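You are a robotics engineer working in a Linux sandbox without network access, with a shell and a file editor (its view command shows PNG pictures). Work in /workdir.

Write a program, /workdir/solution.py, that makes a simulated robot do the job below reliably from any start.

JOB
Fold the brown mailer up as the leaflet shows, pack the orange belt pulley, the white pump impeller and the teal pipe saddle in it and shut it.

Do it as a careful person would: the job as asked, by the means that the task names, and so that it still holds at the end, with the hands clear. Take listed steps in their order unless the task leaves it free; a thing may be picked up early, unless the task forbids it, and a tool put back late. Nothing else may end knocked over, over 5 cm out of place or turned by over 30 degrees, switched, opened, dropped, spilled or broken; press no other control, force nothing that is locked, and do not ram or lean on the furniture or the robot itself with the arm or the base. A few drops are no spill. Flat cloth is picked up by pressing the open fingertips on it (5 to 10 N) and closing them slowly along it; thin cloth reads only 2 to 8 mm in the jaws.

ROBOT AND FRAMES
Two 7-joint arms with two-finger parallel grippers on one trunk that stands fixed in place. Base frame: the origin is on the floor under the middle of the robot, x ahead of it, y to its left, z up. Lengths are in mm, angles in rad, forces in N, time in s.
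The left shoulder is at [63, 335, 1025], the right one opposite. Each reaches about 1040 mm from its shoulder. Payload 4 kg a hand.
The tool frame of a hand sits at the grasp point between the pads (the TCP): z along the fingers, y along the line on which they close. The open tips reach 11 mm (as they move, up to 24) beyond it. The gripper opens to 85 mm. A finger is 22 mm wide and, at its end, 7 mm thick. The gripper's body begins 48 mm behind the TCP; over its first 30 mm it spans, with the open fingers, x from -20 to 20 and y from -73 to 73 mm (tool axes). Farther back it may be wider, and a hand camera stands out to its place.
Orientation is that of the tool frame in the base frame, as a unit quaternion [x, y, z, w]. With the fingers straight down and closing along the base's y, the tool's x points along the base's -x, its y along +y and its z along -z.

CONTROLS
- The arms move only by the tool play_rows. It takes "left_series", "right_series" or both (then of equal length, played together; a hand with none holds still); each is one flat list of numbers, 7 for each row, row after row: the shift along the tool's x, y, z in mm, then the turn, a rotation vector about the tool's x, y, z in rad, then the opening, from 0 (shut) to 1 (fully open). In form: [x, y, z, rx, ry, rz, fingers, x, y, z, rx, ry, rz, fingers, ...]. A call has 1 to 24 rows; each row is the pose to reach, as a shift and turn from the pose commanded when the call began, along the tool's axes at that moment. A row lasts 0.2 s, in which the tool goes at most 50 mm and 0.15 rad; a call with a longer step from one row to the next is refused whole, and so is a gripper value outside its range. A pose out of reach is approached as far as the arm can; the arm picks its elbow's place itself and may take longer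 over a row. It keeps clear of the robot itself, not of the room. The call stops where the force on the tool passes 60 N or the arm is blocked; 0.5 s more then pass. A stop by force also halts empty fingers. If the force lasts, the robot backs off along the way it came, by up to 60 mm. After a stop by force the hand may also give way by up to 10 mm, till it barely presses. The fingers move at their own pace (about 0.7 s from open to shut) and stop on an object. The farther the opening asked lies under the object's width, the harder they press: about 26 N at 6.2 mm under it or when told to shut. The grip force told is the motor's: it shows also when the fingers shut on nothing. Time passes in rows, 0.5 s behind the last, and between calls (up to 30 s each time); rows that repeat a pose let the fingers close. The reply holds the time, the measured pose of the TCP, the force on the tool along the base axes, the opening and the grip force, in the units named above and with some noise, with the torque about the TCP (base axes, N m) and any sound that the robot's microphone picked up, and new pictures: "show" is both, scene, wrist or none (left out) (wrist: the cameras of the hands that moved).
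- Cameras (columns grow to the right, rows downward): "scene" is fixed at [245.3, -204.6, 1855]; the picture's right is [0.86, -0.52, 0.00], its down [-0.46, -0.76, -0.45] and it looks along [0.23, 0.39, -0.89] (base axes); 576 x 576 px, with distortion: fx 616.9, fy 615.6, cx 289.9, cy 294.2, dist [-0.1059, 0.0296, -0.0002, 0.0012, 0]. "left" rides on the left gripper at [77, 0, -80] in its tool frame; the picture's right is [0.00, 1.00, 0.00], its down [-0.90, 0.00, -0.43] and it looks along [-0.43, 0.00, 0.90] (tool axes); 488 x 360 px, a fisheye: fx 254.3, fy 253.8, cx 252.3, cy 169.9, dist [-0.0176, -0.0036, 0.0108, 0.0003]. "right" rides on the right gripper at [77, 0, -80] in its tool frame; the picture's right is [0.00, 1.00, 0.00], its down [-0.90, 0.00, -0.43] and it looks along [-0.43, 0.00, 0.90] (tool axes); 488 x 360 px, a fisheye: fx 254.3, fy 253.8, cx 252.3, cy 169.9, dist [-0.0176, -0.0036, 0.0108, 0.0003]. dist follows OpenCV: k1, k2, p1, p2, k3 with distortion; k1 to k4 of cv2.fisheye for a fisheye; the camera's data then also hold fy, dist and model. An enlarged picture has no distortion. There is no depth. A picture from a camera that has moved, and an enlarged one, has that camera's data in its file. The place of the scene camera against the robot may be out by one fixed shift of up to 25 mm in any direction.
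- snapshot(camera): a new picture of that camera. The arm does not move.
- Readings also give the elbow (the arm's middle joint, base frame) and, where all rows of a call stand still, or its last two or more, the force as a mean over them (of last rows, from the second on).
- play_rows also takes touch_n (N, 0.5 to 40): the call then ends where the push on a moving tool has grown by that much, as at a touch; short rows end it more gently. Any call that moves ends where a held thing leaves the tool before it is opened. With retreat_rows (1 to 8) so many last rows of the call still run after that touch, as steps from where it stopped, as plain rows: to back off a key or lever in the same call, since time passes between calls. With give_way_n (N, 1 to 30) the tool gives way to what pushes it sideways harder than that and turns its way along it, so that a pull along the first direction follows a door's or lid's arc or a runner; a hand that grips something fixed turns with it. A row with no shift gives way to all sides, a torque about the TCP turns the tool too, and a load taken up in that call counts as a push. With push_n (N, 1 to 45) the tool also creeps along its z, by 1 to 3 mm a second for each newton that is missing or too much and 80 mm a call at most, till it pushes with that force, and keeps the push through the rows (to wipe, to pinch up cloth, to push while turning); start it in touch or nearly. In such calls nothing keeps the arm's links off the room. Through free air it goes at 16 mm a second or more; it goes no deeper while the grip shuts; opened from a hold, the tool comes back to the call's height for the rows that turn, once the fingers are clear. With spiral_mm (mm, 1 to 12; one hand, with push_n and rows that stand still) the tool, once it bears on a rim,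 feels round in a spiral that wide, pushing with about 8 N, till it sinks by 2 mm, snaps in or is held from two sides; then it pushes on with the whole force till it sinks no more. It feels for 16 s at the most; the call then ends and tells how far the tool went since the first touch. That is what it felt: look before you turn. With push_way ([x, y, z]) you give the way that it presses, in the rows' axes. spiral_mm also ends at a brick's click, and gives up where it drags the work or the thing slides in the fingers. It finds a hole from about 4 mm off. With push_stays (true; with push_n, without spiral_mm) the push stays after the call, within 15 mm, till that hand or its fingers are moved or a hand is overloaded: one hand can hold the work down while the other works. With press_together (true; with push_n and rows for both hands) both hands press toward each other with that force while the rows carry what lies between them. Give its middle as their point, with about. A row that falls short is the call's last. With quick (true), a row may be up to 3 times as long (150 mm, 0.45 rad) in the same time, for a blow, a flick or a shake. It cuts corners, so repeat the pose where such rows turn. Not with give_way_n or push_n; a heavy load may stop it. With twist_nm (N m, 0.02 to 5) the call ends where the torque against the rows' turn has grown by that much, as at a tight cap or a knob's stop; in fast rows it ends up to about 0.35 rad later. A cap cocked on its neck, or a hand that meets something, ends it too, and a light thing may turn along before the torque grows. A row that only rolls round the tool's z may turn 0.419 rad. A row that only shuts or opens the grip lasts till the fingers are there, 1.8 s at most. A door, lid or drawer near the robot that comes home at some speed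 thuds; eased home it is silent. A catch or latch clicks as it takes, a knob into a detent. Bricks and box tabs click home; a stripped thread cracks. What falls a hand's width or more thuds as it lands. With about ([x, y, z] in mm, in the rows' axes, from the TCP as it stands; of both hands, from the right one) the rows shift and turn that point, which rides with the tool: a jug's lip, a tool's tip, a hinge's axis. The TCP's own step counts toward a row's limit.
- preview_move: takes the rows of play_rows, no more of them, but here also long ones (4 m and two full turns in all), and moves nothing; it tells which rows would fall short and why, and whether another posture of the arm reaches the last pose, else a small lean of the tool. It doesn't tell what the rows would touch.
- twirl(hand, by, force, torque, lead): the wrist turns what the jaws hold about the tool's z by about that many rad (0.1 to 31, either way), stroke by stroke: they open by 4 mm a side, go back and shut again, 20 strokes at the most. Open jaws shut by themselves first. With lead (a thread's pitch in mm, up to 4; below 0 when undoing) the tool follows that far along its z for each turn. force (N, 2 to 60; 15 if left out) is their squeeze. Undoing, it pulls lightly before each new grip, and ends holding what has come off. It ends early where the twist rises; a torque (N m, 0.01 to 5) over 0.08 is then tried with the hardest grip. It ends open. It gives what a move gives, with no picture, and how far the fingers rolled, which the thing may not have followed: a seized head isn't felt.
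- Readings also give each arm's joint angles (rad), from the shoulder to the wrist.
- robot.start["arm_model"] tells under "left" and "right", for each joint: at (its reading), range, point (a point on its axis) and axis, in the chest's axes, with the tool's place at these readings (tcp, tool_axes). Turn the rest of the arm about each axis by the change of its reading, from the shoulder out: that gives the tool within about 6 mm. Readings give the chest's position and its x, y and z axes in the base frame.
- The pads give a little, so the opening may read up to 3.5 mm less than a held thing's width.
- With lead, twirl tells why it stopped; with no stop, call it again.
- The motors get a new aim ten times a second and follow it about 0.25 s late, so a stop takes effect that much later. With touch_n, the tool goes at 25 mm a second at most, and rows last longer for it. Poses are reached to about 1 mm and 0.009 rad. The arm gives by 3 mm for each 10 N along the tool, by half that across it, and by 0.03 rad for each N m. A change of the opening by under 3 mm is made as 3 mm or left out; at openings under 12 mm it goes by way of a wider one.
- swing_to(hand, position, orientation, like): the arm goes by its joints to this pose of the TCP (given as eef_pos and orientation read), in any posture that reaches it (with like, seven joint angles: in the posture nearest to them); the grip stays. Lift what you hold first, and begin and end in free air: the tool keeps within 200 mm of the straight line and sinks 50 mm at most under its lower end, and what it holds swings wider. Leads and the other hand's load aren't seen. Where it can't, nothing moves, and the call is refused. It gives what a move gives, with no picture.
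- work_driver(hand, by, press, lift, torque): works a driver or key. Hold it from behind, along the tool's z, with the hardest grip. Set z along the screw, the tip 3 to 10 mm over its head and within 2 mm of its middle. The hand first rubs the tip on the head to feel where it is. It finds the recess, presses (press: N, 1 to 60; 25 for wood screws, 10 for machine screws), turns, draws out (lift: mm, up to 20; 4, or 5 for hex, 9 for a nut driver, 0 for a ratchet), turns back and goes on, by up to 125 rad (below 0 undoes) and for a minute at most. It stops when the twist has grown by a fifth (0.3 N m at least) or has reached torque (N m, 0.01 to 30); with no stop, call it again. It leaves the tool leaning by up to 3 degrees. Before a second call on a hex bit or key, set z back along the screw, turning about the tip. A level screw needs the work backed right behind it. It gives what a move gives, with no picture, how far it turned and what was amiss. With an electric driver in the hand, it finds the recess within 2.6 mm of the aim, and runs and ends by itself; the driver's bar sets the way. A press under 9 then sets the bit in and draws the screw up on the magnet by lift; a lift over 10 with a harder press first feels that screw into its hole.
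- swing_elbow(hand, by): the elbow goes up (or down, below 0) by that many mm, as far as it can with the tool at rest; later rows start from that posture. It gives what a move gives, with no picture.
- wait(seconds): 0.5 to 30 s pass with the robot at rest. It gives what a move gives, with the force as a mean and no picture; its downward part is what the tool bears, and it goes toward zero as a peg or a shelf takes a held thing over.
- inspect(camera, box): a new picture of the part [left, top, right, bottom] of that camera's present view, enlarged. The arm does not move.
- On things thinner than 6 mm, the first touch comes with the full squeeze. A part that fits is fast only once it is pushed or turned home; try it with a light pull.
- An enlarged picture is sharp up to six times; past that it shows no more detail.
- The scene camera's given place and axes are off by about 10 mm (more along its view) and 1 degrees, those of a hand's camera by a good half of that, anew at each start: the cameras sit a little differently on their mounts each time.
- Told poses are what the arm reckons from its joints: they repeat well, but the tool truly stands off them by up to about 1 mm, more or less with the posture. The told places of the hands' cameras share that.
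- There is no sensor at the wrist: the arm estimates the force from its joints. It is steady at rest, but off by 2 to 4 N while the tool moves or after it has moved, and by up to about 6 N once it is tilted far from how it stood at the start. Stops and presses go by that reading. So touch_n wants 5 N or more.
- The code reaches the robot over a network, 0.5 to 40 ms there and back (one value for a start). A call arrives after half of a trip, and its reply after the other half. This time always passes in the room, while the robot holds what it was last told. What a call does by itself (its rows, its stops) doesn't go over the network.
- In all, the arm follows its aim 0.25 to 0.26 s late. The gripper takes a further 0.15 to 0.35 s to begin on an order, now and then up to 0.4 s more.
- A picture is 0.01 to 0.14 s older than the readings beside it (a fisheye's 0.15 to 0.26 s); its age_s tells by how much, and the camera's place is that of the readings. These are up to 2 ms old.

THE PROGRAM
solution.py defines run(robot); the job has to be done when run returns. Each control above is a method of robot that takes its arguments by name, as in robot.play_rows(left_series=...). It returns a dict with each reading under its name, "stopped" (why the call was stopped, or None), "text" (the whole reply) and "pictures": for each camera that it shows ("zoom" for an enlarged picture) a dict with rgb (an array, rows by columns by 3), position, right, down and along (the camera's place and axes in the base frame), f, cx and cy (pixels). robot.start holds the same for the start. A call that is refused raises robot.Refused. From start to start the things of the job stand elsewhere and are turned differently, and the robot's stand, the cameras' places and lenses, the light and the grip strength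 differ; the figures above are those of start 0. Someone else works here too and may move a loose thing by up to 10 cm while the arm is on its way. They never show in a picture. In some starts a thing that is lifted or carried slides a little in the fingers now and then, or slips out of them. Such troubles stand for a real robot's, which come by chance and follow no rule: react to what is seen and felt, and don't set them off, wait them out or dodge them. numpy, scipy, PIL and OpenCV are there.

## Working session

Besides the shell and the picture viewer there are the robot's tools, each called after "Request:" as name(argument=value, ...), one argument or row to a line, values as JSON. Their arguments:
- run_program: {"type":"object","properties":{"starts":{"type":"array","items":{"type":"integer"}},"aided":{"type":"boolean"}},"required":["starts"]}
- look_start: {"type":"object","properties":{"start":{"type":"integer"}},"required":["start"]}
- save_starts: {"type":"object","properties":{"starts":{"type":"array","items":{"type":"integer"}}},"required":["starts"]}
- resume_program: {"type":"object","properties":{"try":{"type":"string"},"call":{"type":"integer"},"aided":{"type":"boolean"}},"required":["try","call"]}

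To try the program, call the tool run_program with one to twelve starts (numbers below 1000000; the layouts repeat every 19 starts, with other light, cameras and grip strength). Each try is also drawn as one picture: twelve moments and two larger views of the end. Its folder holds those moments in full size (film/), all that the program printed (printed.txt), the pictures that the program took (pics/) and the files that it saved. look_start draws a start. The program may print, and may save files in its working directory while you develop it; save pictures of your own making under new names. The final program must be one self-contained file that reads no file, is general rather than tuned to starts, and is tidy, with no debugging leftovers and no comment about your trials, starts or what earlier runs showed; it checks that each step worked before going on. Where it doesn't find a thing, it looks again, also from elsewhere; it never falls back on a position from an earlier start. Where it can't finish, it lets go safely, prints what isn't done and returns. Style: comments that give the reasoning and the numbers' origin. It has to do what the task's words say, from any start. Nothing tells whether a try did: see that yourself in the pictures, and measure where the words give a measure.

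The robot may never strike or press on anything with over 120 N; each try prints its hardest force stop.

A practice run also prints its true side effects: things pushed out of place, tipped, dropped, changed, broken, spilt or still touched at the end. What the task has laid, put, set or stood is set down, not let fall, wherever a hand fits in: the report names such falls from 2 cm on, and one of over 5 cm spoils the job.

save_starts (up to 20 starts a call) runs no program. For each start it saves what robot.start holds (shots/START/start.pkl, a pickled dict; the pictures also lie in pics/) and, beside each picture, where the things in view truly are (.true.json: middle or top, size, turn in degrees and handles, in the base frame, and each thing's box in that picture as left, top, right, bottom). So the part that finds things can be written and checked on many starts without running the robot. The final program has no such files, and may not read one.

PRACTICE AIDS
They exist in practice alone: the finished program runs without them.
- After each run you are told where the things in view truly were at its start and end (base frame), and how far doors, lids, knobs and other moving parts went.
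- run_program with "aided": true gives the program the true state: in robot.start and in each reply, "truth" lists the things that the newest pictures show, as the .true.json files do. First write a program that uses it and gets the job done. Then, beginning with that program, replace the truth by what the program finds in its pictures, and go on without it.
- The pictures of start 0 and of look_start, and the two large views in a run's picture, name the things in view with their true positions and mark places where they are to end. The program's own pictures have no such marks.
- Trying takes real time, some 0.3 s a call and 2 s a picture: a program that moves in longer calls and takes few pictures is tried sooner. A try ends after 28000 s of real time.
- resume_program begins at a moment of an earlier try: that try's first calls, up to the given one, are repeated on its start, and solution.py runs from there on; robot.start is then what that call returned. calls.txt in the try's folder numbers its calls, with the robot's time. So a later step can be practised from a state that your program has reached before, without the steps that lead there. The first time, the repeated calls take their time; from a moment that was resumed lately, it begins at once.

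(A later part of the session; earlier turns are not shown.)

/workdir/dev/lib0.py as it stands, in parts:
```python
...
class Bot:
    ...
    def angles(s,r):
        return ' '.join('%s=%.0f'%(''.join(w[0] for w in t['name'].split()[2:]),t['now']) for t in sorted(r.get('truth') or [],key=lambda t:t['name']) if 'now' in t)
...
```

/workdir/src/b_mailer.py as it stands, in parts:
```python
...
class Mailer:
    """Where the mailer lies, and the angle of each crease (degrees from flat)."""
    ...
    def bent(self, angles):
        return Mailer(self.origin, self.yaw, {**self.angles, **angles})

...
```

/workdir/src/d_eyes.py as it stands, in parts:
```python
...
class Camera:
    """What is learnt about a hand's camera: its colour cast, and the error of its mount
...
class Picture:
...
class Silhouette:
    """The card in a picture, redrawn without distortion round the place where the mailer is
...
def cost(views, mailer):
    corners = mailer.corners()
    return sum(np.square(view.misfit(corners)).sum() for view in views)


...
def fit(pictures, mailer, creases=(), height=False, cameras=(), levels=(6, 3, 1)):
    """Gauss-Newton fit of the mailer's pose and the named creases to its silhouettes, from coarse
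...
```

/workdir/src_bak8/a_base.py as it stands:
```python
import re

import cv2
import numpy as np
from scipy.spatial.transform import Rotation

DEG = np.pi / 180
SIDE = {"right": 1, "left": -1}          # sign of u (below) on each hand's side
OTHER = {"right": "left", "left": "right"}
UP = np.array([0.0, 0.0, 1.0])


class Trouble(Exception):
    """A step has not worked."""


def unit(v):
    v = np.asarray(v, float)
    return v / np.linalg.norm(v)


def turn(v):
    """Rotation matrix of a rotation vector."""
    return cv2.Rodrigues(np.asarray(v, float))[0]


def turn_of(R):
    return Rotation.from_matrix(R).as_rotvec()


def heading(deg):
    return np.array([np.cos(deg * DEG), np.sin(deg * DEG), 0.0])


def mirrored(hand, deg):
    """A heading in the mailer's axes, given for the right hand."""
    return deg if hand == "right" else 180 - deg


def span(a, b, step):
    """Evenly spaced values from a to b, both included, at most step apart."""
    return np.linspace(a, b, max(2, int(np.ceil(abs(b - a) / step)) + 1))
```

```bash
cd /workdir; cat > /tmp/t.py <<'E'
import pickle,sys,glob
exec(''.join(open('/workdir/src/'+f).read() for f in ('a_base.py','b_mailer.py','c_arms.py','d_eyes.py')))
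np.set_printoptions(precision=1,suppress=True,linewidth=200)
for run in ['102_start794618','098_start794618','096_start13','096_start834822','079_start100','079_start106']:
    P=pickle.load(open('/workdir/runs/%s/pics.pkl'%run,'rb'))
    cam=Camera(); Picture([p for p in P if p['hand']=='right'][0]['shot'],cam,[]) if run[:3]!='102' else None
    if run[:3]=='102': Picture(pickle.load(open('/workdir/runs/098_start794618/pics.pkl','rb'))[0]['shot'],cam,[])
    p=P[-1]; cam.mount=p['mount']; pic=Picture(p['shot'],cam,p['balls']); box=Mailer(*p['box'])
    V=[Silhouette(pic,box,2,80)]
    print(run,'true lid',p['truth']['lid']['now'],'model',round(box.angles['lid']),round(box.angles['back']),[round(cost(V,box.bent({'lid':a}))) for a in range(70,100,4)])
    b=fit([pic],box,['lid','tuck']); print('   fit',round(b.angles['lid'],1),round(b.angles['tuck']),b.origin-box.origin,round(cost(V,b)))
    b=fit([pic],box.bent({'lid':78}),['lid','tuck']); print('   fit from 78',round(b.angles['lid'],1),round(b.angles['tuck']),b.origin-box.origin,round(cost(V,b)))
    if run[:3]=='102': cv2.imwrite('/workdir/pics/v.png',cv2.resize(p['shot']['rgb'][...,::-1],None,fx=1.5,fy=1.5))
E
python3 /tmp/t.py
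```

```text
102_start794618 true lid 78.9 model 92 89 [62, 37, 23, 16, 21, 27, 27, 27]
   fit 92.0 89 [-2.1 -0.6  0. ] 19
   fit from 78 81.9 89 [-2.1 -0.8  0. ] 5
098_start794618 true lid 91.4 model 92 89 [97, 63, 45, 28, 15, 11, 11, 11]
   fit 92.0 89 [-1.3  0.3  0. ] 7
   fit from 78 80.7 87 [-1.3  0.4  0. ] 30
096_start13 true lid 91.4 model 92 89 [89, 54, 38, 24, 13, 11, 11, 11]
   fit 92.0 89 [-1.3 -0.2  0. ] 7
   fit from 78 78.0 89 [-1.3 -0.3  0. ] 36
096_start834822 true lid 91.4 model 92 89 [108, 72, 51, 33, 20, 16, 16, 16]
   fit 92.0 89 [-1.2 -1.2  0. ] 11
   fit from 78 80.8 90 [-1.1 -1.   0. ] 33
079_start100 true lid 91.4 model 92 89 [96, 62, 44, 27, 16, 13, 13, 13]
   fit 92.0 89 [-1.4 -0.9  0. ] 8
   fit from 78 80.7 88 [-1.3 -1.1  0. ] 28
079_start106 true lid 91.4 model 92 89 [97, 64, 47, 31, 19, 16, 16, 16]
   fit 92.0 89 [-1.8 -0.5  0. ] 8
   fit from 78 80.8 89 [-1.6 -0.4  0. ] 29
```

View /workdir/pics/v.png

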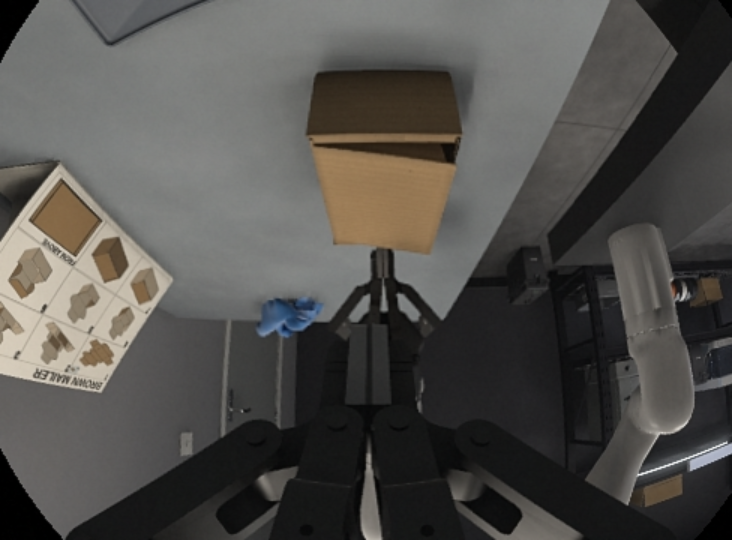

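```bash
cd /workdir && ls && wc -l src/*.py
```

```text
__pycache__
cat.py
dev
lf.sh
lg.sh
mk.sh
mk2.sh
mkfinal.sh
pics
runs
shots
solution.py
solution_087.py
solution_092.py
solution_097.py
src
src_bak8
start0
truth_tab.py
   53 src/a_base.py
  123 src/b_mailer.py
  294 src/c_arms.py
  291 src/d_eyes.py
  155 src/f_job.py
  171 src/g_walls.py
  223 src/h_sides.py
  177 src/i_pack.py
  116 src/j_lid.py
   66 src/k_run.py
 1669 total
```

```bash
cd /workdir && cat src/i_pack.py src/j_lid.py src/k_run.py
```

```text
    # ---- packing
    # The knuckles are wider than the room beside a part, so the hand leans toward the mailer's
    # middle for the two discs. All stays clear of where the wings and the tuck come down.

    PLACES = {"orange belt pulley": (38, 15, 24, 208),        # u, v, the hand's lean and its heading
              "white pump impeller": (-38, 15, 24, -28),
              "teal pipe saddle": (0, -22, 0, 0)}

    def make_room_for_packing(self):
        def poses(box):
            return {"right": [self.side_grip(box, "right"), self.over(box),
                              box.pose((38, 15, 15), 24, 208, -90).back(95)],
                    "left": [self.side_grip(box, "left")]}

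        self.hands.move("left", self.hands.aim["left"].back(60), roughly=True)
        self.retire("left")
        ground = RIM[(np.abs(RIM[:, 0]) < 140) & (np.abs(RIM[:, 1]) < 55)]
        self.carry("right", self.find_place(
            [(x, y, 0.1 * abs(x - 475) + 0.1 * abs(y - 150))
             for x in range(430, 520, 10) for y in range(60, 260, 10)], poses, ground))
        self.bench = self.box
        self.let_go("right")

    @staticmethod
    def over(box):
        """From here the camera looks down into the open mailer."""
        return box.pose((0, 5, 150), 5, -90, -90, OPEN)

    def lying_at(self, x, y):
        """The middle of a part that lies in the tray, whose floor is 4 mm thick."""
        return np.array([x, y, self.box.origin[2] + 4 + PART_HEIGHT / 2])

    def grasp(self, picture, name, middle, facing):
        """The grip that leaves most room to the arm and keeps off the mailer and the other parts.
        The saddle is taken by the ends of its feet, which are on its broader side."""
        length, width = PARTS[name]
        others = [find_part(picture, other, middle, 70) for other in PARTS if other != name]
        tip = middle - 2 * UP + heading(facing) * 5 * (length > width)
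        cameras = (facing, facing + 180) if length > width else range(0, 360, 30)

        def drawback(camera, lean):
            pose = Pose(tip, attitude(lean, camera, camera), length + 20)
            room = min(self.box.clearance(hand_balls(p)) for p in (pose, self.near_view(pose)))
            roll = self.hands.chains["right"].roll(pose)
            backs = tip + np.outer([1, -1], pose.axes[:, 1]) * (pose.gap / 2 + FINGER_Y)
            crowded = sum(np.maximum(28 - np.linalg.norm(backs - other[0], axis=1), 0).sum()
                          for other in others if other)
            return (self.want({"right": [pose, self.near_view(pose)]}) + max(25 - room, 0) + 5 * crowded
                    + 0.3 * abs(lean) + 0.03 * abs(roll - 120) + 2 * max(abs(roll) - 145, 0))

        camera, lean = min(((camera, lean) for camera in cameras for lean in (0, 12, -12, 24, -24)),
                           key=lambda choice: drawback(*choice))
        return Pose(tip, attitude(lean, camera, camera), length + 20)

    @staticmethod
    def near_view(grip):
        return grip.moved(grip.axes @ [-40, 0, -90]).jaws(OPEN)

    def sightings(self, name, near):
        """Look round the table from high up, first about near. Gives each picture that shows the part."""
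        for x, y in (near[:2], (480, -190), (480, -420), (640, -150), (340, -150), (450, 60), near[:2]):
            spot = self.lying_at(x, y)
            home = unit((self.hands.chains["right"].points[1] - spot) * [1, 1, 0])
            views = [gaze(spot + UP * 400 + home * nearer, spot, 90) for nearer in range(40, 300, 20)]
            self.hands.move("right", self.hands.aim["right"].raised(spot[2] + 280), step=40, roughly=True)
            self.hands.swing("right", next((v for v in views if self.slack("right", v) > 30), views[-1]))
            picture = self.photo("right")
            part = find_part(picture, name, spot, 300)
            if part:
                yield picture, part

    def aim_at(self, name, near):
        """Bring the hand over a part, looking again until it lies where it was last seen."""
        hands = self.hands
        for picture, part in self.sightings(name, near):
            grip = self.grasp(picture, name, *part)
            view = self.near_view(grip)
            hands.swing("right", view.raised(self.box.origin[2] + 290), view, *self.way_in(grip))
            hands.move("right", view, step=40, roughly=True)
            for _ in range(4):
                picture = self.photo("right")
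                before, part = part[0], find_part(picture, name, part[0], 130)
                if not part:
                    break
                grip = self.grasp(picture, name, *part)
                st('near %s %s'%(part[0]-SPY.T[name]['centre'],round((part[1]-SPY.T[name]['yaw'])%360)))
                if np.linalg.norm(part[0] - before) < 10:
                    return grip, part[0]
                hands.move("right", *self.rolling(self.near_view(grip)), roughly=True)
        raise Trouble(f"the {name} was not found")

    def rolling(self, goal):
        return self.hands.chains["right"].rolling(self.hands.aim["right"], goal)

    def way_in(self, start):
        """From a part's place to over the mailer: low round the lid's wing, or else over the lid."""
        over, beside = self.over(self.box).jaws(start.gap), self.box.local(start.tip)[0]
        if beside > 150:
            first = start.moved(self.box.axes[:, 0] * max(0, 250 - beside))
            last = Pose(self.box.at(250, 0, 45), over.axes, over.gap)
        else:
            first, last = (pose.raised(self.box.origin[2] + 270) for pose in (start, over))
        return [first, *self.hands.chains["right"].rolling(first, last), last.raised(over.tip[2] - 30), over]

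    def holds(self, name):
        return abs(self.hands.width("right") - PARTS[name][0] + 1) < 4

    def pick(self, name, grip):
        hands = self.hands
        hands.move("right", *self.rolling(grip.back(70)), grip.back(30), roughly=True)
        hands.move("right", grip, step=5, touch_n=10, roughly=True)
        if hands.measured("right").tip[2] < grip.tip[2] + 5:        # or a finger stands on something
            hands.jaws("right", PARTS[name][0] - 10)
        st('gripped')
        if not self.holds(name):
            raise Trouble(f"the {name} is not in the jaws")
        self.taken_from = hands.aim["right"]
        hands.move("right", hands.aim["right"].moved(35 * UP), step=12)

    def put(self, name, grip, middle):
        """Carry the part low as far as it can be, and set it down on the mailer's floor."""
        hands, (u, v, lean, toward), gap = self.hands, self.PLACES[name], self.hands.aim["right"].gap
        hands.move("right", *self.way_in(hands.aim["right"]), step=30)
        self.look("right")
        axes = self.box.attitude(lean, toward, -90)
        tilt = np.arccos(min(1, (axes @ grip.axes.T)[2, 2]))
        height = CARD + 1 + PARTS[name][1] / 2 * np.sin(tilt) + PART_HEIGHT / 2 * np.cos(tilt)
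        place = Pose(self.box.at(u, v, 0), axes, gap)
        place.tip[2] += height + (axes @ grip.axes.T @ (grip.tip - middle))[2]
        hands.move("right", place.back(95), place.back(70), step=20)
        hands.move("right", place, step=5, touch_n=10)
        st('down '+err(self))
        if not self.holds(name) or hands.measured("right").tip[2] > place.tip[2] + PART_HEIGHT + 8:
            raise Trouble(f"the {name} did not come down on the mailer's floor")
        hands.jaws("right", PARTS[name][0] + 8)
        self.taken_from = None
        hands.move("right", hands.aim["right"].back(95), self.over(self.box), step=15)

    def empty_hand(self):
        """Take a part that is still in the jaws back to where it lay, and open them."""
        hands, high = self.hands, self.box.origin[2] + 270
        if self.taken_from and hands.width("right") > self.taken_from.gap + 4:
            hands.move("right", hands.aim["right"].back(70), hands.aim["right"].back(70).raised(high), roughly=True)
            hands.move("right", *self.rolling(self.taken_from.raised(high)), self.taken_from.moved(35 * UP))
            hands.move("right", self.taken_from, step=5, touch_n=10, roughly=True)
        self.taken_from = None
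        hands.jaws("right", min(OPEN, hands.width("right") + 12), loose=True)
        hands.move("right", hands.aim["right"].back(110), loose=True, roughly=True)

    def seen_in_mailer(self, name):
        self.hands.move("right", self.over(self.box))
        picture, = self.look("right")
        part = find_part(picture, name, self.box.at(0, 0, CARD + PART_HEIGHT / 2), 70)
        m=SPY.mailer(); st('in box %s true %s'%(part and self.box.local(part[0]), (SPY.T[name]['centre']-m.origin)@m.axes))
        return bool(part) and all(np.abs(self.box.local(part[0])[:2]) < (FLOOR_U, FLOOR_V))

    def pack(self, name):
        """A part that is missed, or slips out of the fingers, is looked for again. It may have
        fallen into the mailer. One that was felt to land on its floor need not show there."""
        near = self.lying_at(480, -190)
        for _ in range(6):
            grip, near = self.aim_at(name, near)
            try:
                self.pick(name, grip)
                self.put(name, grip, near)
                felt = True
            except Trouble as trouble:
                print(f"{name}: {trouble}")
                st('RETRY '+str(trouble))
                felt, near = False, self.lying_at(*self.hands.measured("right").tip[:2])
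                self.empty_hand()
                self.ready("right", self.over(self.box))
            before = self.box.origin
            if self.seen_in_mailer(name) or felt and np.linalg.norm(self.box.origin - before) < 10:
                return
        raise Trouble(f"the {name} was lost again and again")

    # ---- the lid

    def back_to_bench(self):
        """If the mailer has been moved while no hand held it, slide it back into easy reach."""
        if np.linalg.norm(self.box.origin - self.bench.origin) > 25 or abs(self.box.yaw - SQUARE) > 10:
            self.carry("left", self.bench.bent(self.box.angles))

    def bend_tuck(self):
        """Pushed, the lid would yield before the tuck's new crease. So the right hand takes the tuck
        from the side and turns it; it keeps 68 degrees of 125."""
        hands = self.hands

        def pinching(angle, gap=0, u=54):
            box = self.box.bent({"tuck": angle})
            along, out, face = box.frame("tuck")[0].T
            return Pose(box.on("tuck", u, TUCK_V + 38), np.array([-out, face, -along]).T, gap)

        self.peek("right", 90, [pinching(0, 30, 190), pinching(0), pinching(125), pinching(68, 24, 190)],
                  ["lid", "tuck"])
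        st('peek '+err(self))
        for _ in self.until_folded("right", ["tuck"], 50, ["lid"]):
            angle = self.box.angles["tuck"]
            hands.move("right", pinching(angle, 36, 200), step=40)
            hands.move("right", pinching(angle, 36, 110), pinching(angle, 36), step=20)
            hands.jaws("right", 0)
            if hands.holds_card("right"):
                hands.move("right", *map(pinching, span(angle, 125, 7)), step=10, loose=True)
                hands.wait(4)
                angle = 68
                hands.move("right", *map(pinching, span(125, angle, 7)), step=10, loose=True)
            hands.jaws("right", 24, loose=True)
            hands.move("right", pinching(angle, 24, 200), step=25, loose=True)
            self.box = self.box.bent({"tuck": angle})

    def fold_wing(self, hand):
        """A wing is pushed round to 153 degrees and springs back to 90. The lid gives a little
        with the push, first forward and then back."""
        hands, s, name = self.hands, SIDE[hand], f"{hand} wing"

        def pushing(angle):
            toward, lid = (np.interp(angle, [0, 30, 90, 160], values)
                           for values in ([10, 7, 0, -10], [0, 8, 0, -4]))
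            return self.box.bent({name: angle, "lid": self.box.angles["lid"] + lid}).behind(
                name, s * (WING_U + 42), LID_V + 33, self.box.attitude(65, mirrored(hand, toward), 90))

        self.peek(hand, 90, [pushing(-25), pushing(153), pushing(65)], ["lid", "tuck"])
        st('peek '+err(self))
        aside = self.box.axes @ [s * 80, 0, 25]
        for _ in self.until_folded(hand, [name], 60, ["lid"]):
            hands.move(hand, pushing(-25).moved(aside), step=40)
            hands.move(hand, *map(pushing, span(-25, 153, 10)), step=10)
            hands.wait(6)
            hands.move(hand, *map(pushing, span(153, 65, 10)), pushing(65).moved(aside), step=10)
            self.box = self.box.bent({name: 90})

    def press_left_wall(self):
        """A grip would be in the wing's way, so the left hand holds the mailer down by the outer
        edge of its wall, with about 30 N."""
        def hold():
            return self.box.pose((-95, 0, WALL), 18, 180, 180)

        self.peek("left", 180, [hold()])
        self.hands.move("left", hold().moved(self.box.axes @ [-60, 0, 60]), hold().moved(8 * UP), step=25)
        self.hands.move("left", hold().moved(-14 * UP), step=5)

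    def shut_lid(self):
        """The open jaws straddle the corner of lid and tuck and keep the tuck turned in till it
        is behind the front wall. Then the shut tips press the lid home."""
        hands = self.hands

        def tilted(tilt, tuck=90):
            return self.box.bent({"lid": tilt + 90 - self.box.angles["back"], "tuck": tuck})

        def straddling(tilt, tuck, r, lean, wider=0):
            box, axes = tilted(tilt, tuck), self.box.attitude(lean, -90, 0)
            front, face = box.on("tuck", 12, TUCK_V + r, -CARD / 2), box.frame("lid")[0][:, 2]
            gap = (front - box.on("lid", 0, TUCK_V, -CARD / 2)) @ face / (axes[:, 1] @ face)
            return Pose(front - axes[:, 1] * gap / 2, axes, gap + wider)

        def pressing(tilt, behind, gap=0):
            rear = tilted(tilt).on("lid", 12, TUCK_V - behind, -CARD / 2)
            return Pose(rear - self.box.axes[:, 1] * gap / 2, self.box.attitude(0, 0, 0), gap)

        closing = [(20, 112, 42, 0), (30, 112, 42, 5), (40, 113, 42, 12), (50, 113, 42, 20), (56, 113, 41, 23),
                   (62, 112, 36, 23), (68, 108, 29, 20), (74, 103, 21, 16), (80, 98, 12, 8)]
        self.peek("right", 0, [straddling(*stage) for stage in closing[::4]], ["lid"])
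        tuck = self.box.angles["tuck"]
        for _ in range(3):
            tilt = self.lid_tilt()
            if tilt < 60:
                first = straddling(tilt, tuck, 45, np.interp(tilt, [20, 56], [0, 23]), 12)
                hands.move("right", first.moved(self.box.axes @ [150, 0, 50]), first.moved(30 * UP), step=40)
                stages = [(tilt + 3, 95, 44, 0, 10), (tilt + 5, 112, 42, 0)] if tilt < 15 else []
                stages += [stage for stage in closing if stage[0] > tilt]
                hands.move("right", first, *[straddling(*stage) for stage in stages], step=8, loose=True)
            else:
                hands.move("right", pressing(tilt, 40, 56).moved(40 * UP), pressing(tilt, 40, 56), step=15)
            hands.move("right", *[pressing(tilt, 40, 56) for tilt in (85, 94)], step=4, loose=True)
            hands.wait(8)
            st('pressed')
            hands.move("right", pressing(90, 40, 56).moved(20 * UP), step=8, loose=True)
            hands.move("right", self.view("right", 0), loose=True)
            hands.wait(4)
            self.box = tilted(91, 89)
            self.look("right", creases=["lid", "tuck"])
            st('shut? '+err(self))
            if self.lid_tilt() > 86 and self.box.angles["tuck"] > 75:
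                break
        else:
            raise Trouble("the lid does not stay shut")
        hands.move("left", hands.aim["left"].moved(30 * UP), hands.aim["left"].moved(30 * UP).back(90), loose=True)

    def lid_tilt(self):
        """0 upright, 90 shut."""
        return self.box.angles["lid"] + self.box.angles["back"] - 90

    # ---- the whole job, in the leaflet's order

    def fold_front_and_back(self):
        self.take_front_wall()
        self.fold_back_wall()
        self.make_room_for_sides()
        self.overbend_back_wall()

    def fold_all_ears(self):
        self.fold_ears("left")
        self.hand_over("left")
        self.fold_ears("right")

    def fold_sides(self):
        self.nudge_back_wall("right")
        self.fold_side("right")
        self.take_side("right")
        self.let_go("left")
        self.fold_side("left")
        self.make_room_for_packing()

    def fold_flaps(self):
        self.retire("right")
        self.take_side("left")
        self.back_to_bench()
        self.bend_tuck()
        self.fold_wing("right")
        self.take_side("right")
        self.let_go("left")
        self.fold_wing("left")

    def close(self):
        self.press_left_wall()
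        self.let_go("right")
        self.shut_lid()
        for hand in SIDE:
            self.retire(hand)

    def give_up(self):
        for hand in SIDE if self.box else ():
            try:
                if hand == "right" and self.taken_from:
                    self.empty_hand()
                self.let_go(hand)
            except (Trouble, self.hands.robot.Refused) as trouble:
                print(f"The {hand} hand could not get right away: {trouble}")


def run(robot):
    job = Job(robot)
    steps = [("find the mailer", job.survey),
             ("fold up its front and back", job.fold_front_and_back),
             ("fold in its ears", job.fold_all_ears),
             ("roll over and lock its sides", job.fold_sides),
             *[(f"pack the {name}", partial(job.pack, name)) for name in PARTS],
             ("fold its tuck and wings", job.fold_flaps),
             ("shut it", job.close)]
    for n, (_, step) in enumerate(steps):
        try:
            step()
        except Exception as trouble:     # whatever has gone wrong, the hands have to let go
            print(f"Stopped: {trouble}. Not done: {'; '.join(what for what, _ in steps[n:])}.")
            job.give_up()
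            return
    print("The mailer is folded, packed and shut.")
```

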